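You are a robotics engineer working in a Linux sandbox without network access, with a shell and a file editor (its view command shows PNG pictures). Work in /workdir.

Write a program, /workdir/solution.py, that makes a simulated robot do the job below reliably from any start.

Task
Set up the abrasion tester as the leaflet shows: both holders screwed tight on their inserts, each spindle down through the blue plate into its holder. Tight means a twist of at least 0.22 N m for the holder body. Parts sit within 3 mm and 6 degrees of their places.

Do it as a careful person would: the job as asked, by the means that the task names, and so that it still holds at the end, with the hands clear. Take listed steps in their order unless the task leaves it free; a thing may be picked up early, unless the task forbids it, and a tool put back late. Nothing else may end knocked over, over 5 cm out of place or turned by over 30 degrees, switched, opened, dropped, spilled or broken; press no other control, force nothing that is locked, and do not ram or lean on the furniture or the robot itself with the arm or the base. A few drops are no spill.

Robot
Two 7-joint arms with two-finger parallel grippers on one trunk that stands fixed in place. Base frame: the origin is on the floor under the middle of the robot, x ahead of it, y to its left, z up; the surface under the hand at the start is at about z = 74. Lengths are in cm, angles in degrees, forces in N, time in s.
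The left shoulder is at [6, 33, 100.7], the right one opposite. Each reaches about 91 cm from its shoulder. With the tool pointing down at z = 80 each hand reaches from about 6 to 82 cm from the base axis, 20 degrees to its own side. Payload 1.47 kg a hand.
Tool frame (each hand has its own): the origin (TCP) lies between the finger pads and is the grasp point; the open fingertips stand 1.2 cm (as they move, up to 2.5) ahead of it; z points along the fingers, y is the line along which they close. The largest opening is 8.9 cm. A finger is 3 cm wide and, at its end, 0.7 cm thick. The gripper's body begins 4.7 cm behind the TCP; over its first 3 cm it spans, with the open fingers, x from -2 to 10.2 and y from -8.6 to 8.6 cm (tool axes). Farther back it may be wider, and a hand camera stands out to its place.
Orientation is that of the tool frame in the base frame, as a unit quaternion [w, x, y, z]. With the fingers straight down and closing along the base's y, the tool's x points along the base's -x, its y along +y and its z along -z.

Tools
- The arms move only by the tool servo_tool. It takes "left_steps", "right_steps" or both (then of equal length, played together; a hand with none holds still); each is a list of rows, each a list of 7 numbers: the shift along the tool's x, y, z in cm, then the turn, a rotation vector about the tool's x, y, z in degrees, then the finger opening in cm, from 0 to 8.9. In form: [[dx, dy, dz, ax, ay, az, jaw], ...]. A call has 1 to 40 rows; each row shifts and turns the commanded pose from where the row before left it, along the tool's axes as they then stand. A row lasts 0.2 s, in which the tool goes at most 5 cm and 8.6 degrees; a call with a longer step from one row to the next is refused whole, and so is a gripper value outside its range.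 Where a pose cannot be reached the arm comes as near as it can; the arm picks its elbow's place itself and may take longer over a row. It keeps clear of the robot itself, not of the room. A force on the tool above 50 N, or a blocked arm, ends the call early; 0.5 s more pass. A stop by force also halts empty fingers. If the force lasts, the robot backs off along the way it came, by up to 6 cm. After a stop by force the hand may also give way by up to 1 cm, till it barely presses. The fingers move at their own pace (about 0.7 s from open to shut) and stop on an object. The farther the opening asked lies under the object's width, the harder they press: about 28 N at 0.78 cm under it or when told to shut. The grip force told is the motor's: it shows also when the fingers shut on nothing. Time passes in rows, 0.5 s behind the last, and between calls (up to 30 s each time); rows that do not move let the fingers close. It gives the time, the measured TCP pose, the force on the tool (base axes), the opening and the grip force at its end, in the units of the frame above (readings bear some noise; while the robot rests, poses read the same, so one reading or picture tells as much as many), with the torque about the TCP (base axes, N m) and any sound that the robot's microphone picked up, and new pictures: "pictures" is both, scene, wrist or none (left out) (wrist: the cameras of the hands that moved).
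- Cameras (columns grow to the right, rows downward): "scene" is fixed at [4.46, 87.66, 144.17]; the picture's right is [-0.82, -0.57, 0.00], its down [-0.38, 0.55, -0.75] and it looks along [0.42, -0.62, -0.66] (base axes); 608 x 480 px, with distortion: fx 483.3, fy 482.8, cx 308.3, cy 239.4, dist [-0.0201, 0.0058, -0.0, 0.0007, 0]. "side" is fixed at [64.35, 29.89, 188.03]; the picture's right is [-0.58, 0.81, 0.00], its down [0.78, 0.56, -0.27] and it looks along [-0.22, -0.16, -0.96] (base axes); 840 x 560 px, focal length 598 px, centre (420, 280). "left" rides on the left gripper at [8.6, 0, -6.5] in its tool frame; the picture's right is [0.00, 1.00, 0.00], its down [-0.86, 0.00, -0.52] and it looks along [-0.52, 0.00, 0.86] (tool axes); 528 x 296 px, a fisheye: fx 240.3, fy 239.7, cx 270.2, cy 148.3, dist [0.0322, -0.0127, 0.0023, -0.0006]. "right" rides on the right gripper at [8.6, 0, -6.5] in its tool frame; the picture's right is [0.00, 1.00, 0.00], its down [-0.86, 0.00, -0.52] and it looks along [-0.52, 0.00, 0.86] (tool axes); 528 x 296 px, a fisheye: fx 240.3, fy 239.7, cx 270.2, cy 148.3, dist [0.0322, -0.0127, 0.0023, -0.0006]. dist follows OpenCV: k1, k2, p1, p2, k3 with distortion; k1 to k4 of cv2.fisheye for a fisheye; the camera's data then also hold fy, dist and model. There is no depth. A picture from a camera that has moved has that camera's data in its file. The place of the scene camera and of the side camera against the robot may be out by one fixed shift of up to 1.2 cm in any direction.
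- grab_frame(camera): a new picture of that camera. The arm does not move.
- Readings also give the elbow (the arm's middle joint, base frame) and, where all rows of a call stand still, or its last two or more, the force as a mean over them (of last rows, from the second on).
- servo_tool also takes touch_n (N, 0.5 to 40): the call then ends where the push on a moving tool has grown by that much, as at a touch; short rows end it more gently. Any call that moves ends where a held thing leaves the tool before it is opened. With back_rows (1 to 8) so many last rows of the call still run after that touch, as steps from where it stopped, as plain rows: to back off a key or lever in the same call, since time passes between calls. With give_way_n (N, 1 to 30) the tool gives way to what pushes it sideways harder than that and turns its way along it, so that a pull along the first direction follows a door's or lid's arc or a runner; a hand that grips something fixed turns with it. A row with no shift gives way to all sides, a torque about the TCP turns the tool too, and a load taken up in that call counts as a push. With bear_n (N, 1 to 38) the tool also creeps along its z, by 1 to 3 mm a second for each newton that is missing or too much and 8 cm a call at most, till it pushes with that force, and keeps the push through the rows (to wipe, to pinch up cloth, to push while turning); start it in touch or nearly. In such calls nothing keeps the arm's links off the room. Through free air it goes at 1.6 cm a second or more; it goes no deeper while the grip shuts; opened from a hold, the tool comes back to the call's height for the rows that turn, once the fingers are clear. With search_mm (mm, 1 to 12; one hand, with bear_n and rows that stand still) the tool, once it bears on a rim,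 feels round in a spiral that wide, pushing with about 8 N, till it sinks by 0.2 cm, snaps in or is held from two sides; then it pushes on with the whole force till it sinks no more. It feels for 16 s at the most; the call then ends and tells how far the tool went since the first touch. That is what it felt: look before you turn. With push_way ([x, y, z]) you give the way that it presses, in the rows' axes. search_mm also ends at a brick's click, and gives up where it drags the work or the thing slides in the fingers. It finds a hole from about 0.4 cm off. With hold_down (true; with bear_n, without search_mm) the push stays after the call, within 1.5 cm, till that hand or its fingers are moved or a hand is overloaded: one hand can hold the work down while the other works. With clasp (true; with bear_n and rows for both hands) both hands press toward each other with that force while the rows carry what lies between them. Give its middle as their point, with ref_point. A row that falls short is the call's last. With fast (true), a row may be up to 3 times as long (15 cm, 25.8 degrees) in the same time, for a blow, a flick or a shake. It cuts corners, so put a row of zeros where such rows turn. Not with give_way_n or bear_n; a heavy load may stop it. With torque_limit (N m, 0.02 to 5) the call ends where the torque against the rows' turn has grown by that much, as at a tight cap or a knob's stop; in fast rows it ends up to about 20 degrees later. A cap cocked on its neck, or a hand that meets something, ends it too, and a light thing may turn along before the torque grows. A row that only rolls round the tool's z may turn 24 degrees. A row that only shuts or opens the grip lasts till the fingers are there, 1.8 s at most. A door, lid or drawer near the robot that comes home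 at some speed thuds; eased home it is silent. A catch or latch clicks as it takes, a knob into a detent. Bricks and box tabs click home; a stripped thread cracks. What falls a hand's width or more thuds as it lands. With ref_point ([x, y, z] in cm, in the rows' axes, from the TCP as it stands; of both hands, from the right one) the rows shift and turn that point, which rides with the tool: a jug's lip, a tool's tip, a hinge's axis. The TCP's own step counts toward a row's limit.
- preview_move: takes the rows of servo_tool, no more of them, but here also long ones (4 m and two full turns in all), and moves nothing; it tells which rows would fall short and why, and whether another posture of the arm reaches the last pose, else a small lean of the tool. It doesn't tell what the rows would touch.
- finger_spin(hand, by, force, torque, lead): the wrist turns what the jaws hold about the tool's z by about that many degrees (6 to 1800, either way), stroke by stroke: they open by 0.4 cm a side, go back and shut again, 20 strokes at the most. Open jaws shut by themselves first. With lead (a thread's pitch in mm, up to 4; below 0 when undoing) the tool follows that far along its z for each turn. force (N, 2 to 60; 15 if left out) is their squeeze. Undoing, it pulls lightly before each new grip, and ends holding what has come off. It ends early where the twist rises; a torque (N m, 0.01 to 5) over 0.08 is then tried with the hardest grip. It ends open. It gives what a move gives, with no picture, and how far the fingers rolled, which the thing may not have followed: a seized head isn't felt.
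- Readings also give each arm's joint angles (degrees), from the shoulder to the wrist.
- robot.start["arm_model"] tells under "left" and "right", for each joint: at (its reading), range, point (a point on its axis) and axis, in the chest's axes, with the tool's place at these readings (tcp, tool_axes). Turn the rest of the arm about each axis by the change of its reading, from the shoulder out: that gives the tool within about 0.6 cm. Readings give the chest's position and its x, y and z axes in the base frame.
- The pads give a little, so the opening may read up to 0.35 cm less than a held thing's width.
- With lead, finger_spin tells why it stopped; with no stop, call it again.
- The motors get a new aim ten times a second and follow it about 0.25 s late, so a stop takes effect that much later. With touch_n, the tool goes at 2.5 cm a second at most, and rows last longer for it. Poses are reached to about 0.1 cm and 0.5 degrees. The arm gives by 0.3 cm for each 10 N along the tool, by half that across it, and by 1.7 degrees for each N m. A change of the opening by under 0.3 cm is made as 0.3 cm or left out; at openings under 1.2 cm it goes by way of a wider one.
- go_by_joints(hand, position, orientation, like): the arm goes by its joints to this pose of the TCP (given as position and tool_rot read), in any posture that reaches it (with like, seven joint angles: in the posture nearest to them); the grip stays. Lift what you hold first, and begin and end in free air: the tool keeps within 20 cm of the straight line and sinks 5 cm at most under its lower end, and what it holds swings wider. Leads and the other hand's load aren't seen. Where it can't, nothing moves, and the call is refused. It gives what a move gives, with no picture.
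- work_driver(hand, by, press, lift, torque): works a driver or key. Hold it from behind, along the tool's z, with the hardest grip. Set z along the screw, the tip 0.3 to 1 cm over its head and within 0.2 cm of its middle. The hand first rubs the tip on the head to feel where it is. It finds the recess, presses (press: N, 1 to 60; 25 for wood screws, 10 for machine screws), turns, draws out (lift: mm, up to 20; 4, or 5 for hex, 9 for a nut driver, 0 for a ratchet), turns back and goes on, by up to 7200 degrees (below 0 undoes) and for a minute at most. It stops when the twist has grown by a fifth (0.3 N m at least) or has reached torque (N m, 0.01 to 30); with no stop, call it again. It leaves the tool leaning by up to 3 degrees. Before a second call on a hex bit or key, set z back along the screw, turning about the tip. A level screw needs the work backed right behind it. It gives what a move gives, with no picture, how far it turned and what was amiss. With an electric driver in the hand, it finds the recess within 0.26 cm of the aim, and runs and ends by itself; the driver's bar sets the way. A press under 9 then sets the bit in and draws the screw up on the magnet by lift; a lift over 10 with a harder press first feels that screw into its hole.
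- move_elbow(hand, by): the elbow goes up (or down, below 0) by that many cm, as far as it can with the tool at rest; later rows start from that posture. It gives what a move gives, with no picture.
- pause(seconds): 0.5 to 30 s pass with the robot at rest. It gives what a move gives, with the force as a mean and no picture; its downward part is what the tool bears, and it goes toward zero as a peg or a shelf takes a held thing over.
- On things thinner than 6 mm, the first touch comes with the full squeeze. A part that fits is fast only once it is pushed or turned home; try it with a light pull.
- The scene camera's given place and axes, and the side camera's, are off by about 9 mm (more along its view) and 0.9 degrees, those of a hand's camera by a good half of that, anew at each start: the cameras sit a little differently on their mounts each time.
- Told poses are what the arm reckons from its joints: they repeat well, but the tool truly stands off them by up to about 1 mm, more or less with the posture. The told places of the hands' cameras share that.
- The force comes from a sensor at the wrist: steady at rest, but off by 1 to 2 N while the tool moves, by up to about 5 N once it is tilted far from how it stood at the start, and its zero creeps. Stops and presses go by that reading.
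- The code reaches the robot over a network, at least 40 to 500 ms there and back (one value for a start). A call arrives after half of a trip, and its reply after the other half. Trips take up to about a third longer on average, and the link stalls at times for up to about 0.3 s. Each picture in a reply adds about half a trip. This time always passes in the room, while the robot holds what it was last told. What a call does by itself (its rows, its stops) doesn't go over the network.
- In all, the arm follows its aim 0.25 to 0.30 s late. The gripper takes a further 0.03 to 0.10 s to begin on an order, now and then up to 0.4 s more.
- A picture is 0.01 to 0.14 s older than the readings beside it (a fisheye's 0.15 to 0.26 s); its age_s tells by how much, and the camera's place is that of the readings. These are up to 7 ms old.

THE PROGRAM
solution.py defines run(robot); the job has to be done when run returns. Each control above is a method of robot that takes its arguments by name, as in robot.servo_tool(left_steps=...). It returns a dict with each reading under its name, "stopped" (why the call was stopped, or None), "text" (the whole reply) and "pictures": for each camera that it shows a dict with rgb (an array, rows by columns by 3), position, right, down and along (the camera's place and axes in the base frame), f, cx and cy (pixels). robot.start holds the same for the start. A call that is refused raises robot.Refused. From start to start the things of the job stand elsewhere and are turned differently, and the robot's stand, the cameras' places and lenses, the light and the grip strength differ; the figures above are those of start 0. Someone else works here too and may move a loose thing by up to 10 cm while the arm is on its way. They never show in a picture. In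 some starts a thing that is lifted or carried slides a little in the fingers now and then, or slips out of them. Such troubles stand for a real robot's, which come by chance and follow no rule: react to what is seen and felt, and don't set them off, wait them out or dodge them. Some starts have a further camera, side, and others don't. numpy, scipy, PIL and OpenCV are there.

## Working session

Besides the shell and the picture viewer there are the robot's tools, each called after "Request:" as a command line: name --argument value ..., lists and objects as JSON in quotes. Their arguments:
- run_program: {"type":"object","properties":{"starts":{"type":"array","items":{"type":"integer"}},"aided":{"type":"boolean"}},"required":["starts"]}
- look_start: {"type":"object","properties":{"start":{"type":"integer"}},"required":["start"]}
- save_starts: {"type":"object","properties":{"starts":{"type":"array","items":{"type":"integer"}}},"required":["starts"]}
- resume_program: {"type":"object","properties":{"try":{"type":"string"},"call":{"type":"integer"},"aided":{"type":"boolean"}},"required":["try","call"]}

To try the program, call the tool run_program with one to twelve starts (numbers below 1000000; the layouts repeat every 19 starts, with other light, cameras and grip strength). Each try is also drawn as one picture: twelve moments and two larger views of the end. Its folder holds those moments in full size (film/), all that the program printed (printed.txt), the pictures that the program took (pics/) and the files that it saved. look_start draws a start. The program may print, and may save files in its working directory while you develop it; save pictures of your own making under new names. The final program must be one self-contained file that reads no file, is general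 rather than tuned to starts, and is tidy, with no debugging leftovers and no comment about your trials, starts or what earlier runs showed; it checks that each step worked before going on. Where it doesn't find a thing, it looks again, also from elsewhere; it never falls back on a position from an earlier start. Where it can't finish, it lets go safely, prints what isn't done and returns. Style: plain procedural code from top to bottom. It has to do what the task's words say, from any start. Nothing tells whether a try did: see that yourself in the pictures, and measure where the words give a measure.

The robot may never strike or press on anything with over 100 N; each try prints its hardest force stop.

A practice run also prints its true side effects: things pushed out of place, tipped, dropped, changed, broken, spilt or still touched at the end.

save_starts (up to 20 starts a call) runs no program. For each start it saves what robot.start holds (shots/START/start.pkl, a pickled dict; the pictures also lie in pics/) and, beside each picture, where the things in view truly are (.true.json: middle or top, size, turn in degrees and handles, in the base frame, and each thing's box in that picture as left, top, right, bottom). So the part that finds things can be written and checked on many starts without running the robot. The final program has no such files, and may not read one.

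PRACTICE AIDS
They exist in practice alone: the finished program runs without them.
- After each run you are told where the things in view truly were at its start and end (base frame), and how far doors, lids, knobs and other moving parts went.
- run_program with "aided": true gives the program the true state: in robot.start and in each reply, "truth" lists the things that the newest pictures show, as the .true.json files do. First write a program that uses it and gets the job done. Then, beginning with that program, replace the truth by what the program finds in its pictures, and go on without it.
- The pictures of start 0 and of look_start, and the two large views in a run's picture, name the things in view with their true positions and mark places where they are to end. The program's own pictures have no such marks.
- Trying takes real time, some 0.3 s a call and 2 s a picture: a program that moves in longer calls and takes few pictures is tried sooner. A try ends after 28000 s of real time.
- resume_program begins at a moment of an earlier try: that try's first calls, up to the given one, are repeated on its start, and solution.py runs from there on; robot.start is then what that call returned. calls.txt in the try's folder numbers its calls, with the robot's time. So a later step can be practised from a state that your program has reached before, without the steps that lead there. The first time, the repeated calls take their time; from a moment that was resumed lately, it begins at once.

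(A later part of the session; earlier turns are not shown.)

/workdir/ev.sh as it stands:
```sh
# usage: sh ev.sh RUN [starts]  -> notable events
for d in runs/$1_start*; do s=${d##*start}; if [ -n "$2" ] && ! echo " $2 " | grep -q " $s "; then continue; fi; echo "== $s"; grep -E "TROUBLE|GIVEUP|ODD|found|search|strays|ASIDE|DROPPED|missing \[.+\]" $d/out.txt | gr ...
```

```bash
cd /workdir && cat aided.py drill2.py && sh ev.sh 039 "87 93 94"
```

```text
import pickle, sys
LOG = {}
NAMES = {'clamp ring': 'ring', 'specimen cup': 'cup', 'pressing insert': 'insert', 'holder body': 'body', 'steel ball': 'ball',
         'guide plate': 'plate', 'spindle': 'spindle', 'loading weight': 'weight', 'abrasion tester base': 'base', 'spindle stand': 'stand', 'leaflet': 'leaflet'}
np.set_printoptions(precision=2, suppress=True, linewidth=200, legacy='1.25')
def note(*a):
    if 'out' not in LOG: LOG['out'] = open('out.txt', 'w', buffering=1)
    print('%d %.0f' % (LOG.get('n', 0), state['reply']['time']), *a, file=LOG['out'])
def caller(k=2): return sys._getframe(k).f_code.co_name
def detail(name, a, r):
    if 'log' not in LOG: LOG['log'] = open('log.txt', 'w', buffering=1)
    h = a.get('hand') or ('left' if 'left_steps' in a else 'right')
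    rows = np.array(a.get(h + '_steps') or [[0] * 7])
    f = sys._getframe(2); names = []
    while f and len(names) < 5: names.append(f.f_code.co_name); f = f.f_back
    print(LOG['n'], '%.0f' % r['time'], h[0], '<'.join(n for n in names if n not in ('play', 'g', 'follow')), len(rows), rows[:, :6].sum(0), 'jaw %.1f' % rows[-1, 6], '->', reading(h, 'position'), np.round(yaw_and_lean(h), 1),
          'F', reading(h, 'wrist_force').round(1), 'T', reading(h, 'torque'), 'gap', reading(h, 'finger_gap'), reading(h, 'joint angles').round().astype(int), (r['stopped'] or '')[:70], file=LOG['log'])
_command = command
def command(name, **a):
    t = state['reply']['time']; j = {h: reading(h, 'joint angles').round() for h in HANDS}
    LOG['n'] = LOG.get('n', 0) + 1
    r = _command(name, **a)
    detail(name, a, r)
    odd = [l for l in r['text'].split('\n') if ('out of reach' in l and name != 'move_elbow') or 'sound' in l or 'heard' in l]
    if odd or (r['stopped'] and 'touch_n' not in a and 'torque_limit' not in a): note('ODD', name, r['stopped'], odd)
    if name != 'servo_tool': note(name, a['hand'], j[a['hand']], reading(a['hand'], 'joint angles').round(), '%.1fs' % (r['time'] - t))
    return r
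_look = look
class Grab:
    def __init__(self, robot): self.robot = robot
    def __getattr__(self, k): return getattr(self.robot, k)
    def grab_frame(self, camera):
        LOG['n'] = LOG.get('n', 0) + 1
        LOG['r'] = self.robot.grab_frame(camera=camera); return LOG['r']
def look(hand):
    if not isinstance(state['robot'], Grab): state['robot'] = Grab(state['robot'])
    view = _look(hand); r = LOG['r']
    if 'f' not in LOG: LOG['f'] = open('views.pkl', 'wb')
    p = dict(r['pictures'][hand]); p['png'] = cv2.imencode('.png', p.pop('rgb'))[1]
    pos, rot = tool_pose(hand)
    pickle.dump(dict(tag=caller(), hand=hand, pic=p, truth=r.get('truth'), pos=pos, quat=rot.as_quat(), gap=view['gap'], time=state['reply']['time'], joints=reading(hand, 'joint angles'), call=LOG['n'], state=snapshot()), LOG['f']); LOG['f'].flush()
    T = view['truth'] = r.get('truth') or []
    old = LOG.get('T')
    if old and [t['name'] for t in old] == [t['name'] for t in T]:
        for a, b in zip(old, T):
            if np.linalg.norm(np.subtract(a['centre'], b['centre'])) > .18 and (NAMES[a['name']] != LOG.get('kind') or caller() in ('view_of',)): note('MOVED', a['name'], a['centre'], b['centre'], b['tilt'])
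    LOG['T'] = T
    return view
def snapshot(): return {k: v for k, v in state.items() if k not in ('robot', 'reply', 'first views')}
def error_of(view, m):
    c = [t for t in view.get('truth') or [] if NAMES[t['name']] == m['kind']]
    if not c: return ''
    mid = placed_at(m, [0, 0, PARTS[m['kind']]['height'] / 2 if m['kind'] in PARTS else 5.4])
    t = min(c, key=lambda t: np.linalg.norm(t['centre'] - mid))
    return 'err %s tilt %.0f/%s' % (mid - t['centre'], slant(m), t['tilt'])
_measure = measure
def measure(views, thing, free, span=0.6):
    m = _measure(views, thing, free, span)
    LOG['view'] = views[-1]
    if len(views) == 1: note('  see', caller(), thing['kind'], m['at'] - thing['at'], 'sh %.2f' % m['share'], 'ev %.2f' % evidence(views, m) if caller() == 'see_closely' else '', error_of(views[0], m))
    return m
def noisy(cls):
    def init(self, *a): Exception.__init__(self, *a); note(type(self).__name__.upper(), *a)
    cls.__init__ = init
noisy(Trouble); noisy(GiveUp)
def logged(name, after=None, before=None):
    f = globals()[name]
    def g(*a, **k):
        if before: before(*a, **k)
        r = f(*a, **k)
        if after: after(r, *a, **k)
        return r
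    globals()[name] = g
def plan_note(thing, goal, g):
    LOG['kind'] = thing['kind']
    note('plan', thing['kind'], thing['at'].round(1), 'slant %.0f' % slant(thing), goal['at'].round(1) if goal else 'ASIDE %s lean %.0f' % (g['leave_position'].round(1), g['leave_lean']), g['hand'],
         'lean %.0f/%.0f' % (g['take_lean'], g['lean']), 'pad', g['pad'], 'yaws %.0f %.0f cost %.1f' % (g['take_yaw'], g['leave_yaw'], g['cost']))
logged('serve', before=plan_note)
logged('calibrate', lambda r, *a: note('calibrated %.2f' % r, state['correction']))
logged('take_stock', lambda r, *a: note('missing', r))
logged('find_again', lambda r, t, g: note('found', t['kind'], t['at'], 'slant %.0f' % slant(t)))
logged('search_near', lambda r, t, p, g: note(' search', p[:2].round(1), r['at'], 'ev %.2f' % r['evidence'], error_of(LOG['view'], r)))
logged('stray_places', lambda r, *a: note(' strays', [p[:2].round(1).tolist() for p in r]))
logged('lower_into_place', lambda r, h, p, *a: note('  lowered', r, reading(h, 'position') - p, reading(h, 'wrist_force'), reading(h, 'finger_gap')))
logged('tighten', lambda r, h, n: note('  tight', r, LOG.get('pz', 0) - n[2]))
logged('push', lambda r, h, *a: LOG.update(pz=reading(h, 'position')[2]))
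logged('aim', lambda r, t, g: note('  aim slide %.2f' % r, [(x['centre'], x['tilt']) for x in LOG['T'] if NAMES[x['name']] == 'ring'] if t['kind'] == 'ring' else ''))


import random
_play = play
def play(hand, rows, **options):
    thing = state['held'][hand]
    if thing and LOG.get('drop') is not None and sys._getframe(2).f_code.co_name == 'travel':
        k = min(int(LOG.pop('drop') * len(rows)), len(rows) - 1)
        if k > 36: _play(hand, rows[:k - 10]); rows = rows[k - 10:]; k = 10
        jaw = state['jaw'][hand]; state['jaw'][hand] = thing['grip']['width'] + 2.5
        rows = [[*map(float, r), jaw if i < k else state['jaw'][hand]] for i, r in enumerate((rows + still(3))[:k + 2])]
        command('servo_tool', **{hand + '_steps': rows})
        note('DROPPED', thing['kind'], 'row', k, reading(hand, 'position'))
        return None
    return _play(hand, rows, **options)
def maybe_drop(r, thing, grip):
    if 'rng' not in LOG: LOG['rng'] = random.Random(int(state['robot'].start['pictures']['scene']['rgb'].sum()))
    LOG.pop('drop', None)
    if not thing.get('dropped') and LOG['rng'].random() < 0.36:
        LOG['drop'] = LOG['rng'].uniform(0.3, 1.0); thing['dropped'] = True
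logged('pick', maybe_drop)
== 87
77 211 DROPPED ring row 17 [38.25 16.41 89.05]
77 211 TROUBLE the ring slipped out
86 232  search [40.3 21.6] [39.44 27.74 80.72] ev 0.77 err [ 0.03 -0.04 -0.02] tilt 18/19
86 232 found ring [39.44 27.74 80.72] slant 18
86 232 plan ring [39.4 27.7 80.7] slant 18 ASIDE [28.  73.8 77. ] lean -7 left lean 7/-10 pad [0.   0.   1.78] yaws 292 60 cost 2.0
111 299  search [32.8 70.9] [32.71 70.94 73.98] ev 0.86 err [ 0.11  0.04 -0.02] tilt 0/0
111 299 found ring [32.71 70.94 74.  ] slant 0
162 414 DROPPED cup row 8 [41.03 15.47 84.71]
162 414 TROUBLE the cup slipped out
175 447  search [41.1 15.4] [39.44 15.19 78.73] ev 0.81 err [-0.05 -0.   -0.07] tilt 1/0
175 447 found cup [39.45 15.2  78.8 ] slant 0
279 679 DROPPED body row 14 [40.8  22.61 88.57]
279 679 TROUBLE the body slipped out
288 699  search [40.8 22.6] [38.59 18.65 81.05] ev 0.78 err [ 0.03 -0.1   0.02] tilt 91/90
288 699 found body [38.59 18.65 81.05] slant 91
288 699 plan body [38.6 18.7 81.1] slant 91 ASIDE [ 39.1 -11.   76.6] lean 60 right lean -7/84 pad [1.   0.   1.66] yaws 110 320 cost 12.4
317 791  search [ 40.2 -12. ] [ 40.6  -12.58  73.95] ev 0.79 err [-0.   -0.06 -0.  ] tilt 1/0
317 791 found body [ 40.6  -12.56  74.  ] slant 0
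448 1093 DROPPED body row 18 [50.96  6.73 88.63]
448 1093 TROUBLE the body slipped out
462 1126  search [51.   6.7] [55.42  2.03 74.41] ev 0.82 err [ 13.26 -28.73  -5.18] tilt 12/0
462 1126 found body [55.42  2.03 74.41] slant 12
462 1126 plan body [55.4  2.  74.4] slant 12 ASIDE [ 40.7 -12.6  77. ] lean -12 left lean 0/-12 pad [0.   0.   1.66] yaws 297 300 cost 1.3
490 1223  search [ 40.5 -12.3] [ 40.59 -12.4   73.92] ev 0.79 err [ -1.3  -43.38  -5.63] tilt 1/0
490 1223 found body [ 40.6  -12.38  74.  ] slant 0
666 1608 DROPPED ball row 13 [48.57 11.57 88.69]
666 1608 TROUBLE the ball slipped out
682 1642  search [48.6 11.6] [48.56 11.43 81.65] ev 0.63 err [ 0.06 -0.27  0.  ] tilt 0/122
694 1675  search [48.6 11.4] [48.52 11.43 81.65] ev 0.64 err [ 0.02 -0.27  0.  ] tilt 0/122
718 1734  strays [[86.4, -3.0], [68.4, 53.4], [84.4, 38.2], [30.0, 81.0]]
728 1761  search [86.4 -3. ] [48.54 11.46 81.65] ev 0.67 err [ 0.04 -0.24  0.  ] tilt 0/122
728 1761 found ball [48.54 11.46 81.65] slant 0
762 1836 DROPPED plate row 11 [47.23 31.06 90.02]
762 1836 TROUBLE the plate slipped out
772 1860  search [47.2 31.1] [46.73 40.88 79.46] ev 0.78 err [ 0.07 -0.07  0.06] tilt 29/29
772 1860 found plate [46.73 40.88 79.46] slant 29
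772 1860 plan plate [46.7 40.9 79.5] slant 29 ASIDE [56.7 60.1 77.5] lean 13 left lean -15/13 pad [0.  0.  1.2] yaws 89 20 cost 2.2
796 1927  search [56.8 60. ] [57.1  60.13 74.04] ev 0.80 err [ 0.09 -0.06  0.04] tilt 0/0
796 1927 found plate [57.1  60.13 74.  ] slant 0
853 2062 DROPPED spindle row 15 [42.62 28.06 98.95]
853 2062 TROUBLE the spindle slipped out
864 2084  search [43.1 28.3] [44.74 23.66 87.52] ev 0.75 err [ 0.03 -0.11  0.12] tilt 95/96
864 2084 found spindle [44.74 23.66 87.52] slant 95
872 2122 ODD servo_tool stopped in row 32 (left hand): the held thing left the tool []
872 2122 TROUBLE the spindle slipped out
873 2124 ODD servo_tool None ['heard: thud, thud']
886 2158  search [41.9 31. ] [35.69 32.35 79.44] ev 0.51 err [-2.   20.23 -7.91] tilt 100/0
907 2216  strays [[86.4, -3.0], [84.0, 38.6], [54.0, 23.0], [30.4, 81.0]]
917 2242  search [86.4 -3. ] [71.88 16.78 86.36] ev 0.46 err [32.73 -2.83  1.52] tilt 70/0
932 2282  search [84.  38.6] [90.67 31.84 86.97] ev 0.45 err [51.81 18.14 -3.43] tilt 144/0
940 2313  search [54. 23.] [65.92 17.48 82.45] ev 0.56 err [26.26  5.8  -6.62] tilt 122/0
950 2347  search [30.4 81. ] [23.87 73.43 73.4 ] ev 0.38 err [-17.43  53.21 -12.3 ] tilt 80/0
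959 2377  search [43.1 15.1] [37.27 10.31 80.3 ] ev 0.52 err [-5.41 -1.04 -7.94] tilt 111/0
970 2412  search [43.9 31.1] [38.85 36.42 80.62] ev 0.52 err [-4.33 16.98 -7.54] tilt 110/0
992 2472  strays [[84.0, 38.6], [94.4, -27.0]]
1004 2499  search [84.  38.6] [91.   31.9  86.74] ev 0.46 err [51.98 17.91 -3.87] tilt 149/0
1014 2536  search [ 94.4 -27. ] [ 95.7  -33.86  73.59] ev 0.36 err [ 54.06 -44.64 -12.29] tilt 83/0
1027 2573  search [49.1 14.8] [35.87 15.81 80.96] ev 0.49 err [-2.01  0.33 -1.89] tilt 41/0
1036 2606  search [49.9 30.8] [45.63 26.92 91.4 ] ev 0.40 err [3.77 8.34 1.32] tilt 138/0
1057 2663  strays [[24.4, -15.8], [24.4, 2.6], [86.8, -3.0], [84.4, 38.2]]
1068 2691  search [ 24.4 -15.8] [ 17.13 -31.95  80.89] ev 0.30 err [-20.48 -45.94  -8.65] tilt 129/0
1080 2728  search [24.4  2.6] [33.73 17.82 80.48] ev 0.52 err [-5.38 -1.74 -7.75] tilt 111/0
1092 2770  search [86.8 -3. ] [73.22  5.64 84.56] ev 0.49 err [ 32.78 -13.98   0.46] tilt 60/0
1106 2810  search [84.4 38.2] [78.42 38.39 98.15] ev 0.52 err [38.69 18.41 12.85] tilt 75/0
1114 2840  search [37.1 15.4] [32.87 10.58 77.27] ev 0.51 err [-6.21 -0.66 -8.12] tilt 77/0
1123 2872  search [37.9 31.4] [39.88 36.93 79.95] ev 0.50 err [-4.05 17.8  -7.68] tilt 104/0
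1123 2872 GIVEUP one spindle is nowhere to be seen
== 93
94 234 DROPPED ring row 10 [46.22 26.57 89.19]
94 234 TROUBLE the ring slipped out
104 255  search [45.3 21.1] [45.3 21.  77.4] ev 0.77 err [0.1 0.  0. ] tilt 0/0
104 255 found ring [45.3 21.  77.4] slant 0
113 281 DROPPED cup row 5 [39.25 -1.21 82.84]
113 281 TROUBLE the cup slipped out
124 312  search [39.2 -1.2] [38.02 -5.2  73.92] ev 0.81 err [ 0.02  0.11 -0.08] tilt 0/0
124 312 found cup [38.02 -5.19 74.  ] slant 0
215 499 DROPPED body row 7 [48.6  -2.65 86.51]
215 499 TROUBLE the body slipped out
224 519  search [48.6 -2.7] [50.06 -7.65 73.95] ev 0.83 err [-10.44  32.96  -0.  ] tilt 1/0
224 519 found body [50.06 -7.64 74.  ] slant 0
479 1078 DROPPED ball row 12 [49.37  7.57 87.4 ]
479 1078 TROUBLE the ball slipped out
481 1085 ODD servo_tool None ['heard: thud, thud']
488 1099  search [49.4  7.6] [42.06  9.09 77.4 ] ev 0.57 err [-23.24  17.09   2.85] tilt 0/0
497 1128  search [42.1  9.1] [41.88  1.81 77.4 ] ev 0.59 err [-23.42   9.81   2.85] tilt 0/0
519 1184  strays [[86.8, 32.2], [89.6, -9.0]]
531 1208  search [86.8 32.2] [76.08 18.02 86.6 ] ev 0.61 err [10.78 26.02 12.05] tilt 0/0
543 1248  search [89.6 -9. ] [76.12 -1.77 84.8 ] ev 0.61 err [10.82  6.23 10.25] tilt 0/0
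558 1285  search [48.2  5.4] [43.04  0.75 77.4 ] ev 0.60 err [-22.26   8.75   2.85] tilt 0/0
558 1285 found ball [76.08 18.02 86.6 ] slant 0
558 1285 plan ball [76.1 18.  86.6] slant 0 ASIDE [45.5 -9.1 77.7] lean 0 left lean 30/30 pad [1.   0.   2.25] yaws 0 320 cost 60.1
571 1330 TROUBLE the grip on the ball missed
583 1354  search [76.2 18. ] [71.41 17.87 77.6 ] ev 0.62 err [ 6.11 25.87  3.05] tilt 0/0
592 1383  search [71.4 17.9] [70.98 22.97 77.6 ] ev 0.68 err [ 5.68 30.97  3.05] tilt 0/0
592 1383 found ball [70.98 22.97 77.6 ] slant 0
592 1383 plan ball [71.  23.  77.6] slant 0 ASIDE [ 47.  -10.4  77.6] lean 0 left lean -15/-15 pad [-1.    0.    2.25] yaws 200 320 cost 95.7
597 1423 TROUBLE the fingers met something on the way to the ball
608 1450  search [70.9 23.2] [80.21 19.49 97.4 ] ev 0.67 err [14.91 27.49 22.85] tilt 0/0
617 1479  search [80.2 19.5] [76.07 15.07 86.6 ] ev 0.60 err [10.77 23.07 12.05] tilt 0/0
617 1479 found ball [80.21 19.49 97.4 ] slant 0
618 1490 ODD servo_tool None ['left hand out of reach, approached as far as the arm can: row 8 (row 8: the arm is stretched; short by 0.6 cm and 7.0 degrees)']
619 1495 TROUBLE the left arm cannot reach [ 79.  19. 104.]
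628 1518  search [80.2 19.5] [75.64 15.03 86.6 ] ev 0.61 err [10.34 23.03 12.05] tilt 0/0
636 1546  search [75.6 15. ] [80.41 23.64 97.4 ] ev 0.60 err [15.11 31.64 22.85] tilt 0/0
661 1605  strays [[87.2, 32.2], [89.6, -9.0]]
665 1616 ODD servo_tool None ['left hand out of reach, approached as far as the arm can: row 13 (row 13: joint 1 at its end (1 is at the shoulder); short by 1.9 cm and 7.0 degrees)']
666 1621 TROUBLE the left arm cannot reach [ 78.  32. 102.]
673 1634  search [87.2 32.2] [75.5  24.23 86.6 ] ev 0.58 err [10.2  32.23 12.05] tilt 0/0
685 1673  search [89.6 -9. ] [76.24 -6.93 84.8 ] ev 0.60 err [10.94  1.07 10.25] tilt 0/0
699 1710  search [48.2  5.4] [41.97  1.74 77.4 ] ev 0.59 err [-23.33   9.74   2.85] tilt 0/0
< truncated lines 222-280 >
....6, -9.0]]
1121 2884 ODD servo_tool None ['left hand out of reach, approached as far as the arm can: row 13 (row 13: the arm is stretched; short by 0.8 cm and 7.0 degrees)']
1122 2889 TROUBLE the left arm cannot reach [ 78.  32. 102.]
1128 2901  search [87.2 32.2] [75.6  24.17 86.6 ] ev 0.61 err [10.3  32.17 12.05] tilt 0/0
1138 2936  search [89.6 -9. ] [88.2  -1.33 74.  ] ev 0.59 err [22.9   6.67 -0.55] tilt 0/0
1152 2972  search [48.2  5.4] [43.4   0.54 77.4 ] ev 0.59 err [-21.9    8.54   2.85] tilt 0/0
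1152 2972 found ball [75.6  24.17 86.6 ] slant 0
1152 2972 plan ball [75.6 24.2 86.6] slant 0 ASIDE [45.5 -9.1 77.7] lean 0 left lean 37/37 pad [1.   0.   2.25] yaws 0 320 cost 62.9
1158 3002 TROUBLE the grip on the ball missed
1167 3022  search [76.3 24.3] [87.9  14.73 74.  ] ev 0.63 err [22.6  22.73 -0.55] tilt 0/0
1177 3053  search [87.9 14.7] [78.53  5.75 90.2 ] ev 0.57 err [13.23 13.75 15.65] tilt 0/0
1198 3108  strays [[87.2, 32.2], [89.6, -9.0]]
1202 3119 ODD servo_tool None ['left hand out of reach, approached as far as the arm can: row 13 (row 13: the arm is stretched; short by 1.9 cm and 7.0 degrees)']
1203 3124 TROUBLE the left arm cannot reach [ 78.  32. 102.]
1209 3136  search [87.2 32.2] [75.58 24.22 86.6 ] ev 0.60 err [10.28 32.22 12.05] tilt 0/0
1219 3171  search [89.6 -9. ] [88.17 -1.31 74.  ] ev 0.59 err [22.87  6.69 -0.55] tilt 0/0
1219 3171 found ball [87.9  14.73 74.  ] slant 0
1219 3171 plan ball [87.9 14.7 74. ] slant 0 ASIDE [ 47.  -10.4  77.5] lean 0 left lean 37/37 pad [-1.    0.    2.05] yaws 0 320 cost 648.1
1222 3196 ODD servo_tool None ['left hand out of reach, approached as far as the arm can: row 21 (row 21: the arm is stretched; short by 2.1 cm and 2.0 degrees)']
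1223 3199 ODD servo_tool stopped in row 9 (left hand): the force on the tool passed its limit at 67 N  []
1223 3199 TROUBLE the left arm did not get to [87. 15. 81.]
1225 3202 ODD servo_tool None ['left hand out of reach, approached as far as the arm can: row 2 (row 2: the arm is stretched; short by 0.6 cm and 0.0 degrees)']
1226 3207 TROUBLE the left arm cannot reach [72. 24. 97.]
1236 3223  search [87.9 14.7] [81.85 17.73 97.4 ] ev 0.59 err [16.55 25.73 22.85] tilt 0/0
1246 3254  search [81.9 17.7] [81.13 12.36 95.6 ] ev 0.70 err [15.83 20.36 21.05] tilt 0/0
1246 3254 found ball [81.13 12.36 95.6 ] slant 0
1246 3254 plan ball [81.1 12.4 95.6] slant 0 ASIDE [45.5 -9.1 77.7] lean 0 left lean 37/37 pad [1.   0.   2.25] yaws 0 320 cost 57.1
1247 3269 ODD servo_tool None ['left hand out of reach, approached as far as the arm can: row 8 (row 8: the arm is stretched; short by 0.5 cm and 4.0 degrees)']
1248 3274 TROUBLE the left arm cannot reach [ 79.  12. 102.]
1257 3297  search [81.1 12.4] [81.91 13.5  97.4 ] ev 0.64 err [16.61 21.5  22.85] tilt 0/0
1266 3326  search [81.9 13.5] [69.38 17.65 77.6 ] ev 0.65 err [ 4.08 25.65  3.05] tilt 0/0
1289 3382  strays [[67.2, 30.6], [68.0, 19.0], [68.4, 9.8], [69.6, -9.8]]
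1301 3407  search [67.2 30.6] [69.41 17.05 77.6 ] ev 0.62 err [ 4.11 25.05  3.05] tilt 0/0
1301 3407 found ball [69.38 17.65 77.6 ] slant 0
1301 3407 GIVEUP one ball could not be set in its place
== 94
77 192 ODD servo_tool stopped in row 7 (left hand): the held thing left the tool []
77 192 DROPPED ring row 12 [38.08 66.15 79.88]
77 192 TROUBLE the ring slipped out
87 214  search [42.  62.1] [40.27 68.78 73.99] ev 0.85 err [-0.03  0.07 -0.01] tilt 1/0
87 214 found ring [40.27 68.77 74.  ] slant 0
90 230 TROUBLE the ring is not where it was
99 250  search [40.3 68.8] [39.32 77.18 73.96] ev 0.83 err [ 0.02  0.08 -0.04] tilt 0/0
99 250 found ring [39.32 77.18 74.  ] slant 0
197 428 DROPPED insert row 14 [49.   17.19 87.01]
197 428 TROUBLE the insert slipped out
208 456  search [49.1 17.2] [50.38  2.57 73.99] ev 0.85 err [0.06 0.07 0.03] tilt 5/0
208 456 found insert [50.46  2.57 74.  ] slant 0
257 551 DROPPED body row 14 [43.01 19.2  91.07]
257 551 TROUBLE the body slipped out
267 571  search [43.  19.2] [41.24 13.99 77.38] ev 0.74 err [0.04 0.08 0.03] tilt 0/0
267 571 found body [41.24 13.98 77.4 ] slant 0
405 853 ODD servo_tool None ['heard: thud']
405 853 DROPPED body row 16 [49.05  9.89 89.3 ]
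405 853 TROUBLE the body slipped out
419 883  search [49. 10.] [47.97  5.84 73.97] ev 0.77 err [ -0.73 -29.76  -5.58] tilt 0/0
419 883 found body [47.97  5.84 74.  ] slant 0
571 1197 DROPPED ball row 15 [39.94 17.03 88.8 ]
571 1197 TROUBLE the ball slipped out
583 1225  search [39.9 17. ] [44.36 15.95 77.4 ] ev 0.56 err [-16.54  -9.75   3.45] tilt 0/0
592 1253  search [44.4 16. ] [41.24 39.99 81.65] ev 0.55 err [-19.66  14.29   7.7 ] tilt 0/0
616 1309  strays [[46.0, -9.4], [83.6, 3.8]]
630 1338  search [46.  -9.4] [45.85 -9.3  74.  ] ev 0.72 err [-0.05  0.1   0.05] tilt 0/19
630 1338 found ball [45.85 -9.3  74.  ] slant 0
664 1414 DROPPED ball row 15 [43.52 37.71 87.44]
664 1414 TROUBLE the ball slipped out
665 1416 ODD servo_tool None ['heard: thud, thud']
673 1432  search [43.5 37.7] [49.58 41.22 78.8 ] ev 0.54 err [ 9.68 24.32 -2.85] tilt 0/19
694 1483  strays [[83.6, 3.8]]
707 1508  search [83.6  3.8] [70.86 15.59 81.2 ] ev 0.60 err [-1.74 17.89  7.25] tilt 0/0
719 1545  search [46.7 35.9] [41.56 27.74 83.1 ] ev 0.60 err [ 1.66 10.84  1.45] tilt 0/19
727 1571  search [45.8 20. ] [44.19 15.75 77.4 ] ev 0.59 err [ 4.29 -1.15 -4.25] tilt 0/19
748 1623  strays [[94.0, -24.6], [83.2, 3.4]]
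758 1647  search [ 94.  -24.6] [ 94.38 -23.66  74.  ] ev 0.45 err [ 21.78 -21.36   0.05] tilt 0/0
758 1647 found ball [70.86 15.59 81.2 ] slant 0
758 1647 plan ball [70.9 15.6 81.2] slant 0 ASIDE [45.8 -0.1 77.6] lean 0 left lean -15/-15 pad [-1.    0.    2.25] yaws 180 320 cost 102.2
767 1695 TROUBLE the fingers met something on the way to the ball
778 1721  search [71.  15.3] [79.41 23.13 99.2 ] ev 0.58 err [ 6.81 25.43 25.25] tilt 0/0
788 1751  search [79.4 23.1] [79.45 18.78 99.2 ] ev 0.57 err [ 6.85 21.08 25.25] tilt 0/0
813 1807  strays [[84.8, 3.8]]
817 1816 ODD servo_tool None ['left hand out of reach, approached as far as the arm can: row 6 (row 6: the arm is stretched; short by 0.8 cm and 7.0 degrees)']
818 1821 TROUBLE the left arm cannot reach [ 75.   8. 104.]
825 1834  search [84.8  3.8] [76.65 14.35 93.8 ] ev 0.61 err [ 4.05 16.65 19.85] tilt 0/0
837 1871  search [46.7 35.9] [41.58 27.7  83.1 ] ev 0.59 err [ 1.68 10.8   1.45] tilt 0/19
845 1898  search [45.8 20. ] [44.63 15.41 77.4 ] ev 0.60 err [ 4.73 -1.49 -4.25] tilt 0/19
845 1898 found ball [76.65 14.35 93.8 ] slant 0
845 1898 plan ball [76.6 14.4 93.8] slant 0 ASIDE [44.2  1.1 77.7] lean 0 left lean 30/30 pad [1.   0.   2.25] yaws 350 320 cost 52.3
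847 1916 TROUBLE the ball is not where it was
857 1936  search [76.6 14.4] [77.88 20.9  95.6 ] ev 0.54 err [ 5.28 23.2  21.65] tilt 0/0
880 1990  strays [[84.8, 3.8]]
884 1999 ODD servo_tool None ['left hand out of reach, approached as far as the arm can: row 6 (row 6: the arm is stretched; short by 0.8 cm and 7.0 degrees)']
885 2005 TROUBLE the left arm cannot reach [ 75.   8. 104.]
892 2018  search [84.8  3.8] [77.08 13.94 93.8 ] ev 0.56 err [ 4.48 16.24 19.85] tilt 0/0
904 2054  search [46.7 35.9] [52.4  39.79 77.4 ] ev 0.57 err [12.5  22.89 -4.25] tilt 0/19
912 2080  search [45.8 20. ] [44.25 15.7  77.4 ] ev 0.60 err [ 4.35 -1.2  -4.25] tilt 0/19
934 2134  strays [[94.0, -24.6], [84.4, 3.0]]
944 2158  search [ 94.  -24.6] [ 94.39 -29.98  74.  ] ev 0.44 err [ 21.79 -27.68   0.05] tilt 0/0
957 2192  search [84.4  3. ] [75.47 16.04 90.2 ] ev 0.60 err [ 2.87 18.34 16.25] tilt 0/0
957 2192 found ball [75.47 16.04 90.2 ] slant 0
957 2192 plan ball [75.5 16.  90.2] slant 0 ASIDE [44.2  1.1 77.7] lean 0 left lean 37/37 pad [1.   0.   2.25] yaws 350 320 cost 59.4
960 2214 TROUBLE the ball is not where it was
969 2233  search [75.5 16. ] [75.22 28.14 86.6 ] ev 0.60 err [ 2.62 30.44 12.65] tilt 0/0
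979 2263  search [75.2 28.1] [80.07 23.39 97.4 ] ev 0.60 err [ 7.47 25.69 23.45] tilt 0/0
1001 2315  strays [[84.8, 3.8]]
1004 2323 TROUBLE the left arm did not get to [70. 15. 98.]
1006 2325 ODD servo_tool None ['left hand out of reach, approached as far as the arm can: row 6 (row 6: the arm is stretched; short by 0.5 cm and 4.0 degrees)']
1007 2331 TROUBLE the left arm cannot reach [ 75.   8. 104.]
1014 2344  search [84.8  3.8] [98.29 -9.9  74.  ] ev 0.57 err [25.69 -7.6   0.05] tilt 0/0
1026 2380  search [46.7 35.9] [52.6  39.63 77.4 ] ev 0.58 err [12.7  22.73 -4.25] tilt 0/19
1034 2406  search [45.8 20. ] [44.14 15.74 77.4 ] ev 0.59 err [ 4.24 -1.16 -4.25] tilt 0/19
1034 2406 found ball [80.07 23.39 97.4 ] slant 0
1034 2406 plan ball [80.1 23.4 97.4] slant 0 ASIDE [44.2  1.1 77.7] lean 0 left lean 37/37 pad [1.   0.   2.25] yaws 350 320 cost 50.8
1041 2435 TROUBLE the grip on the ball missed
1052 2457  search [79.7 22.4] [75.43 28.77 86.6 ] ev 0.59 err [ 2.83 31.07 12.65] tilt 0/0
1062 2487  search [75.4 28.8] [79.89 23.44 97.4 ] ev 0.61 err [ 7.29 25.74 23.45] tilt 0/0
1083 2539  strays [[84.8, 3.8]]
1087 2548 ODD servo_tool None ['left hand out of reach, approached as far as the arm can: row 5 (row 5: the arm is stretched; short by 0.4 cm and 4.0 degrees)']
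1088 2554 TROUBLE the left arm cannot reach [ 75.   8. 104.]
1094 2566  search [84.8  3.8] [78.43 17.25 97.4 ] ev 0.60 err [ 5.83 19.55 23.45] tilt 0/0
1104 2596  search [46.7 35.9] [41.7  27.88 83.1 ] ev 0.57 err [ 1.8  10.98  1.45] tilt 0/19
1112 2622  search [45.8 20. ] [44.05 15.85 77.4 ] ev 0.59 err [ 4.15 -1.05 -4.25] tilt 0/19
1112 2622 found ball [79.89 23.44 97.4 ] slant 0
1112 2622 plan ball [79.9 23.4 97.4] slant 0 ASIDE [44.2  1.1 77.7] lean 0 left lean 37/37 pad [1.   0.   2.25] yaws 350 320 cost 16.6
1122 2652 TROUBLE the grip on the ball missed
1133 2674  search [79.6 22.8] [79.36 30.49 95.6 ] ev 0.58 err [ 6.76 32.79 21.65] tilt 0/0
1141 2702  search [79.4 30.5] [80.27 23.77 97.4 ] ev 0.61 err [ 7.67 26.07 23.45] tilt 0/0
1165 2756  strays [[84.8, 3.8]]
1169 2765 ODD servo_tool None ['left hand out of reach, approached as far as the arm can: row 5 (row 5: the arm is stretched; short by 0.3 cm and 3.0 degrees)']
1170 2770 TROUBLE the left arm cannot reach [ 75.   8. 104.]
1177 2783  search [84.8  3.8] [78.3  17.28 97.4 ] ev 0.61 err [ 5.7  19.58 23.45] tilt 0/0
1189 2820  search [46.7 35.9] [53.17 38.96 77.4 ] ev 0.55 err [13.27 22.06 -4.25] tilt 0/19
1197 2846  search [45.8 20. ] [44.15 15.78 77.4 ] ev 0.59 err [ 4.25 -1.12 -4.25] tilt 0/19
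1197 2846 found ball [80.27 23.77 97.4 ] slant 0
1197 2846 plan ball [80.3 23.8 97.4] slant 0 ASIDE [44.2  1.1 77.7] lean 0 left lean 37/37 pad [1.   0.   2.25] yaws 350 320 cost 60.0
1203 2872 TROUBLE the grip on the ball missed
1214 2894  search [79.7 22.9] [78.14 26.78 93.8 ] ev 0.59 err [ 5.54 29.08 19.85] tilt 0/0
1224 2924  search [78.1 26.8] [74.07 42.63 79.4 ] ev 0.62 err [34.17 25.73 -2.25] tilt 0/19
1248 2978  strays [[84.8, 3.8]]
1252 2987 ODD servo_tool None ['left hand out of reach, approached as far as the arm can: row 5 (row 5: the arm is stretched; short by 0.4 cm and 4.0 degrees)']
1253 2993 TROUBLE the left arm cannot reach [ 75.   8. 104.]
1260 3006  search [84.8  3.8] [78.39 17.29 97.4 ] ev 0.59 err [ 5.79 19.59 23.45] tilt 0/0
1272 3043  search [46.7 35.9] [41.66 27.8  83.1 ] ev 0.60 err [ 1.76 10.9   1.45] tilt 0/19
1272 3043 found ball [74.07 42.63 79.4 ] slant 0
1272 3043 plan ball [74.1 42.6 79.4] slant 0 ASIDE [45.8 -0.1 77.6] lean 0 left lean -15/-15 pad [-1.    0.    2.25] yaws 160 320 cost 93.9
1280 3084 TROUBLE the grip on the ball missed
1289 3103  search [73.9 42.7] [77.21 38.07 86.6 ] ev 0.56 err [ 4.61 40.37 12.65] tilt 0/0
1297 3130  search [77.2 38.1] [80.56 25.05 97.4 ] ev 0.61 err [ 7.96 27.35 23.45] tilt 0/0
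1322 3185  strays [[84.8, 3.8]]
1326 3194 ODD servo_tool None ['left hand out of reach, approached as far as the arm can: row 6 (row 6: the arm is stretched; short by 0.7 cm and 7.0 degrees)']
1327 3200 TROUBLE the left arm cannot reach [ 75.   8. 104.]
1334 3214  search [84.8  3.8] [78.61 17.12 97.4 ] ev 0.62 err [ 6.01 19.42 23.45] tilt 0/0
1345 3245  search [46.7 35.9] [41.68 27.85 83.1 ] ev 0.60 err [ 1.78 10.95  1.45] tilt 0/19
1354 3272  search [45.8 20. ] [43.87 16.04 77.4 ] ev 0.61 err [ 3.97 -0.86 -4.25] tilt 0/19
1354 3272 found ball [78.61 17.12 97.4 ] slant 0
1354 3272 plan ball [78.6 17.1 97.4] slant 0 ASIDE [45.8 -0.1 77.7] lean 0 left lean 60/60 pad [-1.    0.    2.25] yaws 350 320 cost 15.2
1363 3300 TROUBLE the grip on the ball missed
1379 3335  search [78.1 17.9] [85.38 21.78 74.  ] ev 0.58 err [12.78 24.08  0.05] tilt 0/0
1388 3364  search [85.4 21.8] [75.58 28.78 86.6 ] ev 0.59 err [ 2.98 31.08 12.65] tilt 0/0
1413 3420  strays [[84.8, 3.8]]
1417 3429 ODD servo_tool None ['left hand out of reach, approached as far as the arm can: row 5 (row 5: the arm is stretched; short by 0.7 cm and 6.0 degrees)']
1418 3434 TROUBLE the left arm cannot reach [ 75.   8. 104.]
1425 3447  search [84.8  3.8] [78.5  17.25 97.4 ] ev 0.61 err [ 5.9  19.55 23.45] tilt 0/0
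1437 3484  search [46.7 35.9] [41.58 27.71 83.1 ] ev 0.61 err [ 1.68 10.81  1.45] tilt 0/19
1445 3510  search [45.8 20. ] [44.36 15.6  77.4 ] ev 0.59 err [ 4.46 -1.3  -4.25] tilt 0/19
1445 3510 found ball [78.5  17.25 97.4 ] slant 0
1454 3538 TROUBLE the grip on the ball missed
1464 3559  search [79.1 17.8] [80.37 27.02 97.4 ] ev 0.56 err [ 7.77 29.32 23.45] tilt 0/0
1473 3587  search [80.4 27. ] [75.51 29.02 86.6 ] ev 0.61 err [ 2.91 31.32 12.65] tilt 0/0
1496 3641  strays [[84.8, 3.8]]
1500 3650 ODD servo_tool None ['left hand out of reach, approached as far as the arm can: row 6 (row 6: the arm is stretched; short by 0.8 cm and 7.0 degrees)']
1501 3655 TROUBLE the left arm cannot reach [ 75.   8. 104.]
1507 3668  search [84.8  3.8] [78.52 17.13 97.4 ] ev 0.61 err [ 5.92 19.43 23.45] tilt 0/0
1516 3697  search [46.7 35.9] [46.22 25.34 77.4 ] ev 0.60 err [ 6.32  8.44 -4.25] tilt 0/19
1524 3723  search [45.8 20. ] [44.3  15.64 77.4 ] ev 0.58 err [ 4.4  -1.26 -4.25] tilt 0/19
1524 3723 found ball [78.52 17.13 97.4 ] slant 0
1524 3723 plan ball [78.5 17.1 97.4] slant 0 ASIDE [45.8 -0.1 77.5] lean 0 left lean 60/60 pad [-1.    0.    2.05] yaws 350 320 cost 20.6
1531 3748 TROUBLE the grip on the ball missed
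1546 3782  search [78.2 17.9] [77.61 20.27 95.6 ] ev 0.55 err [ 5.01 22.57 21.65] tilt 0/0
1555 3809  search [77.6 20.3] [75.5  28.49 86.6 ] ev 0.56 err [ 2.9  30.79 12.65] tilt 0/0
1579 3862  strays [[84.8, 3.8]]
1583 3871 ODD servo_tool None ['left hand out of reach, approached as far as the arm can: row 6 (row 6: joint 3 at its end (1 is at the shoulder); short by 0.8 cm and 7.0 degrees)']
1584 3877 TROUBLE the left arm cannot reach [ 75.   8. 104.]
1591 3890  search [84.8  3.8] [78.45 17.27 97.4 ] ev 0.59 err [ 5.85 19.57 23.45] tilt 0/0
1603 3925  search [46.7 35.9] [41.56 27.68 83.1 ] ev 0.60 err [ 1.66 10.78  1.45] tilt 0/19
1611 3950  search [45.8 20. ] [44.5 15.5 77.4] ev 0.61 err [ 4.6  -1.4  -4.25] tilt 0/19
1611 3950 found ball [44.5 15.5 77.4] slant 0
1611 3950 GIVEUP one ball could not be set in its place
```

```bash
cd /workdir && sed -n 262,275p vision.py; cat vw.py dev.py z5.py resume.py x1.py; ls runs/039_start93 | head -20
```

```text
        sides = [line([-14, y, 3.17], [14, y, 3.17], 24) for y in (-9.3, 9.3) if eye[1] / y < 0.8]
        ends = [line([x, -8, 3.17], [x, 8, 3.17], 14) for x in (-15.8, 15.8) if eye[0] / x < 0.9]
        return np.vstack(sides + ends + [circle(4.95, 4.8, x, y) for x, y in DISCS]
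                         + [drum(eye, 1.27, 7.3, 8.4, x, y) for x, y in BALL_CUPS]
                         + [drum(eye, 1.47, 8.3, 9.15, x, y) for x, y in CRANKS]
                         + [circle(0.3, 3.5, x, y) for x in (-14.8, 14.8) for y in (-8.3, 8.3)])
    if kind == "plate":
        return np.vstack([outline(PLATE_OUTLINE, 0.44), slot(5.5, 5.05, 0), slot(-5.5, 5.05, 0), slot(0, 3.82, 90)]
                         + [circle(1.18, 2.57, x, -2.9) for x in (-7.8, 7.8)])
    if kind == "stand":
        return outline([(11.2, 2.8), (11.2, -2.8), (-11.2, -2.8), (-11.2, 2.8)], STAND_TOP)
    if kind == "ball":
        # What stands out on the polished ball is the mirrored horizon.
        middle = np.array([0, 0, 0.95])
import pickle, cv2, numpy as np, glob
def views(run):
    path = glob.glob('/workdir/runs/%03d_*/views.pkl' % run)[0] if isinstance(run, int) else run
    out = []
    with open(path, 'rb') as f:
        while True:
            try: v = pickle.load(f)
            except Exception: break
            v['pic']['rgb'] = cv2.imdecode(v['pic'].pop('png'), 1)
            out.append(v)
    return out
def sheet(ims, name, cols=3, scale=1):
    ims = [cv2.resize(i, None, fx=scale, fy=scale, interpolation=cv2.INTER_CUBIC) if scale != 1 else i for i in ims]
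    h = max(i.shape[0] for i in ims); w = max(i.shape[1] for i in ims)
    rows = -(-len(ims) // cols)
    S = np.zeros((rows * (h + 2), cols * (w + 2), 3), np.uint8)
    for k, i in enumerate(ims):
        if i.ndim == 2: i = np.dstack([i] * 3)
        r, c = divmod(k, cols); S[r * (h + 2):r * (h + 2) + i.shape[0], c * (w + 2):c * (w + 2) + i.shape[1]] = i
    cv2.imwrite('/workdir/v/' + name + '.png', S[..., ::-1])
from vw import *
import itertools, time
from scipy.spatial.transform import Rotation
exec(open('/workdir/motion.py').read() + open('/workdir/vision.py').read())
NAMES = {'clamp ring': 'ring', 'specimen cup': 'cup', 'pressing insert': 'insert', 'holder body': 'body', 'steel ball': 'ball',
         'guide plate': 'plate', 'spindle': 'spindle', 'loading weight': 'weight', 'abrasion tester base': 'base', 'spindle stand': 'stand', 'leaflet': 'leaflet'}
def conv(t):
    return dict(kind=NAMES[t['name']], at=np.array([*t['centre'][:2], t['foot_top_z'][0]], float), yaw=float(t['yaw']), tilt=t['tilt'], centre=np.array(t['centre']))
def mk(v):
    w = {k: (np.array(x) if isinstance(x, list) else x) for k, x in v['pic'].items()}
    w.update({k: x for k, x in v.items() if k not in ('pic', 'truth')})
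    w.update(tool=(v['pos'], Rotation.from_quat(v['quat'])), truth=[conv(t) for t in v['truth'] or []])
    return w
def open_run(f, n=None):
    V = [mk(v) for v in views(f)[:n]]
    state.update(correction={h: np.zeros(6) for h in HANDS}, things=[])
    state['bench tint'] = {h: bench_tint([v for v in V[:8] if v['hand'] == h]) for h in HANDS}
    return V
def prep(V):
    for v in V: v['clear'] = clear_pixels(v); v['colours'] = colours(v)
FS = sorted(glob.glob('/workdir/runs/02[234]*/views.pkl'))
def overlay(v, edges, sc=3, pad=15, reach=2, box=None):
    im = cv2.resize(v['rgb'], None, fx=sc, fy=sc, interpolation=cv2.INTER_CUBIC)
    uv = project(v, edges[:, 0]); u = (uv + .5) * sc - .5
    px, n, ok = nearest_edges(v, edges, reach, None)
    for a, b, o in zip(u, (px + .5) * sc - .5, ok):
        cv2.circle(im, tuple(np.round(a).astype(int)), 1, (0, 255, 0) if o else (255, 0, 255), -1)
    if box: 
        c = u.mean(0); lo = np.clip(c - box * sc, 0, None).astype(int); hi = (c + box * sc).astype(int)
    else: lo = np.clip(u.min(0) - pad * sc, 0, None).astype(int); hi = (u.max(0) + pad * sc).astype(int)
    return im[lo[1]:hi[1], lo[0]:hi[0]]
def put(edges, t): return about_z(t['yaw']).apply(edges.reshape(-1, 3)).reshape(-1, 2, 3) + t['at']
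def load25(s):
    f = '/workdir/runs/025_start%d/views.pkl' % s
    V = [mk(v) for v in views(f)]
    b, c, tint = pickle.load(open('/workdir/cal25.pkl', 'rb'))[f]
    state.update(correction=c, things=[b], base=b); state['bench tint'] = tint
    return V
def zoom(v, p, h=40, sc=5, edges=None):
    u = project(v, np.array([p], float))[0].round().astype(int)
    im = cv2.copyMakeBorder(v['rgb'], h, h, h, h, cv2.BORDER_CONSTANT)
    im = cv2.resize(im[u[1]:u[1] + 2 * h, u[0]:u[0] + 2 * h], None, fx=sc, fy=sc, interpolation=cv2.INTER_CUBIC)
    if edges is not None:
        for a in (project(v, edges[:, 0]) - u + h + .5) * sc - .5: cv2.circle(im, tuple(np.round(a).astype(int)), 1, (0, 255, 0), -1)
    return im
def true_of(v, kind=None):
    kind = kind or v['kind']
    at = v['at'] if 'at' in v else v['tool'][0] + v['tool'][1].apply(v['in_tool'])
    t = dict(min([t for t in v['truth'] if t['kind'] == kind], key=lambda t: np.linalg.norm(t['at'] - at)))
    return t if np.linalg.norm(t['at'] - at) < 2.5 else None
from dev import *
exec(open('survey.py').read()+open('work.py').read())
np.set_printoptions(precision=2,suppress=True,linewidth=200)
class R: start=pickle.load(open('shots/18/start.pkl','rb'))
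V=[v for v in views('runs/036_start75/views.pkl') if 712<=v['call']<=718]
state.update(V[0]['state']); state['robot']=R; W=[mk(v) for v in V]; prep(W)
for g in spindles_in_stand():
    s=measure(W,g,[0,1],.5); print(s['at'],s['share'],evidence(W,s))
for h in HANDS: print([round(stretch(h,np.array([x,y,92.]),attitude(0))) for x,y in ((68,29),(52,29),(33,23),(47,10),(54,4),(62,21),(48,36))])


class Resumed:
    def __init__(self, robot, start): self.robot, self.start = robot, start
    def __getattr__(self, k): return getattr(self.robot, k)
def restore(robot):
    snaps = pickle.load(open('/workdir/snaps.pkl', 'rb'))
    reply = robot.pause(seconds=0.5)
    s = min(snaps, key=lambda s: abs(s['time'] - reply['time']) + np.linalg.norm(s['pos'] - reply[s['hand'] + '_position']))
    cv2.setNumThreads(1)
    state.update(s['state']); state.update(robot=Resumed(robot, pickle.load(open('/workdir/shots/%d/start.pkl' % (s['start'] % 19), 'rb'))), reply=reply)
    LOG['n'] = s['call'] + 1
    return s
def go_on(kinds):
    for kind, guide, places, foot, entry, ledge in STEPS:
        if kind not in kinds: continue
        done = [t for t in things_of(kind) if t.get('set')]
        if guide != 'cup':
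            g = things_of(guide)[0]
            places = [p for p in places if all(np.linalg.norm((placed_at(g, [*p, 0]) - t['at'])[:2]) > 1.5 for t in done)]
        if places: do_step(kind, guide, places, foot, entry, ledge)
def run(robot):
    s = restore(robot)
    state.setdefault('first places', [t['at'].copy() for t in state['things'] if t['kind'] in PARTS and t['at'][2] < 74.2]); state['misses'] = []
    try: go_on(['cup'])
    except (Trouble, GiveUp) as e: print(e)
calls.txt
film
film.png
log.txt
out.txt
pics
printed.txt
solution.py
views.pkl
```

```bash
cd /workdir && sed -n '/^86[4-9] /p;/^87[0-3] /p' runs/039_start87/log.txt | cut -c1-260; grep -E "^86[4-9] |^87[0-3] " runs/039_start87/out.txt | cut -c1-220; echo; grep -E "body" runs/039_start88/out.txt | grep -E "plan|TROUBLE|found|DROP" | cut -c1-200
```

```text
865 2105 l travel<pick 40 [   0.33   -2.      6.72  -16.9    -6.97 -268.72] jaw 8.0 -> [41.55 31.54 92.75] [112.1  -6.6] F [ 0.4 -0.5 -0.4] T [ 0.05  0.08 -0.01] gap 7.96 [ -6 -21   5 146  10  54 105] 
867 2107 l move<pick 4 [ 0.21 -0.01  1.04  0.11 -0.45 -0.1 ] jaw 2.5 -> [41.52 31.59 91.71] [112.1  -7. ] F [ 0.6 -0.7 -0.4] T [ 0.09  0.1  -0.01] gap 2.5 [ -6 -21   5 147  10  52 104] 
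868 2110 l move<pick 7 [ 0.35 -0.    2.65  0.11 -0.04 -0.2 ] jaw 2.5 -> [41.47 31.6  89.04] [112.5  -7.1] F [ 0.5 -0.6 -0.4] T [ 0.07  0.1  -0.01] gap 2.5 [ -6 -18   5 149  11  47 104] 
869 2111 l move<settle 2 [-0.    0.04  0.   -0.31  0.13  0.34] jaw 2.5 -> [41.53 31.66 89.06] [112.1  -7. ] F [ 0.7 -0.5 -0.3] T [ 0.05  0.12 -0.01] gap 2.5 [ -6 -18   5 149  11  46 103] 
870 2113 l set_jaw<pick 4 [0. 0. 0. 0. 0. 0.] jaw 0.0 -> [41.53 31.66 89.06] [112.1  -7. ] F [ 0.6 -0.4 -0.4] T [0.03 0.1  0.  ] gap 0.74 [ -6 -18   5 149  11  46 103] 
871 2115 l move<rise 8 [-0.55  0.   -4.47  0.13 -0.   -0.02] jaw 0.0 -> [41.53 31.62 93.54] [112.1  -6.9] F [ 0.6 -0.7 -1.3] T [ 0.1   0.11 -0.01] gap 0.74 [ -7 -22   5 145  10  55 104] 
872 2122 l travel<place 32 [   4.2    -0.96   -2.41 -104.99   94.65  123.23] jaw 0.0 -> [41.14 33.15 98.12] [-69.7  88.1] F [-1.6 -0.6  0.1] T [0.   0.01 0.24] gap 0.0 [ -38   33   -2  131 -109  -95   15] stopped in row 32 (left hand): the held thing left the 
873 2124 l set_jaw<back_off<free_hand 4 [0. 0. 0. 0. 0. 0.] jaw 1.2 -> [41.15 33.14 98.1 ] [-69.7  88. ] F [-1.8 -0.6  0.3] T [0.01 0.02 0.26] gap 1.21 [ -38   33   -2  131 -109  -95   15] 
864 2084  search [43.1 28.3] [44.74 23.66 87.52] ev 0.75 err [ 0.03 -0.11  0.12] tilt 95/96
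864 2084 found spindle [44.74 23.66 87.52] slant 95
864 2084 plan spindle [44.7 23.7 87.5] slant 95 [41.9 31.  81.7] left lean -7/88 pad [0.   0.   2.23] yaws 112 290 cost 7.6
866 2105   see see_closely spindle [-0.03  0.13  0.  ] sh 0.77 ev 0.76 err [-0.01  0.03  0.12] tilt 95/96
872 2122 ODD servo_tool stopped in row 32 (left hand): the held thing left the tool; the commanded pose is now the measured one []
872 2122 TROUBLE the spindle slipped out
873 2124 ODD servo_tool None ['heard: thud, thud']

262 605 plan body [ 50.2 -11.8  74. ] slant 0 [56.1 34.7 79.9] left lean 0/0 pad [0.  0.  2.5] yaws 310 0 cost 0.0
270 624 DROPPED body row 12 [54.43 23.05 88.72]
270 624 TROUBLE the body slipped out
279 644 found body [41.78 21.77 77.39] slant 179
279 644 plan body [41.8 21.8 77.4] slant 179 ASIDE [55.7 -8.5 77.3] lean -30 right lean 52/-127 pad [0.   0.   1.06] yaws 56 320 cost 19.6
309 738 found body [56.16 -9.71 76.09] slant 90
309 738 plan body [56.2 -9.7 76.1] slant 90 ASIDE [45.4  2.9 77. ] lean -22 left lean 45/-45 pad [0.   0.   1.06] yaws 321 320 cost 4.9
337 818 found body [45.33  3.   74.  ] slant 0
337 818 plan body [45.3  3.  74. ] slant 0 [56.1 34.7 79.9] left lean 0/0 pad [0.  0.  2.5] yaws 320 0 cost 0.0
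446 1074 plan body [ 64.8 -21.2  74. ] slant 0 [56.  19.2 79.9] right lean 20/20 pad [-0.5  0.   2.5] yaws 10 50 cost 3.0
451 1088 TROUBLE the body is not where it was
461 1111 found body [ 57.98 -19.72  74.  ] slant 0
461 1111 plan body [ 58.  -19.7  74. ] slant 0 [56.  19.2 79.9] right lean 20/20 pad [-0.5  0.   2.5] yaws 10 50 cost 3.0
469 1136 TROUBLE the body slipped out
478 1157 found body [ 56.01 -13.27  74.  ] slant 0
478 1157 plan body [ 56.  -13.3  74. ] slant 0 [56.  19.2 79.9] left lean 12/12 pad [-0.5  0.   2.5] yaws 320 250 cost 2.2
493 1199 DROPPED body row 10 [55.91 16.25 89.37]
493 1199 TROUBLE the body slipped out
506 1228 found body [59.74  8.14 77.  ] slant 131
506 1228 plan body [59.7  8.1 77. ] slant 131 ASIDE [45.2  3.1 78.5] lean -30 right lean 30/-101 pad [1.   0.   1.91] yaws 44 0 cost 25.3
513 1271 TROUBLE the fingers met something on the way to the body
528 1307 found body [59.74  8.14 77.01] slant 131
528 1307 plan body [59.7  8.1 77. ] slant 131 ASIDE [54.8 -7.7 78.3] lean 52 left lean -30/101 pad [-1.    0.    1.91] yaws -136 320 cost 25.1
533 1338 TROUBLE the fingers met something on the way to the body
542 1363 found body [59.73  8.14 76.99] slant 130
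542 1363 plan body [59.7  8.1 77. ] slant 130 ASIDE [45.2  3.1 78.5] lean -30 left lean 30/-100 pad [1.   0.   1.91] yaws 44 320 cost 25.4
547 1399 TROUBLE the fingers met something on the way to the body
557 1420 found body [59.73  8.14 77.01] slant 131
557 1420 plan body [59.7  8.1 77. ] slant 131 ASIDE [45.2  3.1 78.5] lean -30 right lean 30/-101 pad [1.   0.   1.91] yaws 44 0 cost 28.2
584 1513 found body [45.94  3.25 75.85] slant 71
584 1513 plan body [45.9  3.2 75.8] slant 71 ASIDE [45.3  2.9 76.9] lean -15 left lean 37/-34 pad [0.   0.   1.06] yaws 357 320 cost 3.8
611 1587 found body [44.77  3.46 74.  ] slant 0
```

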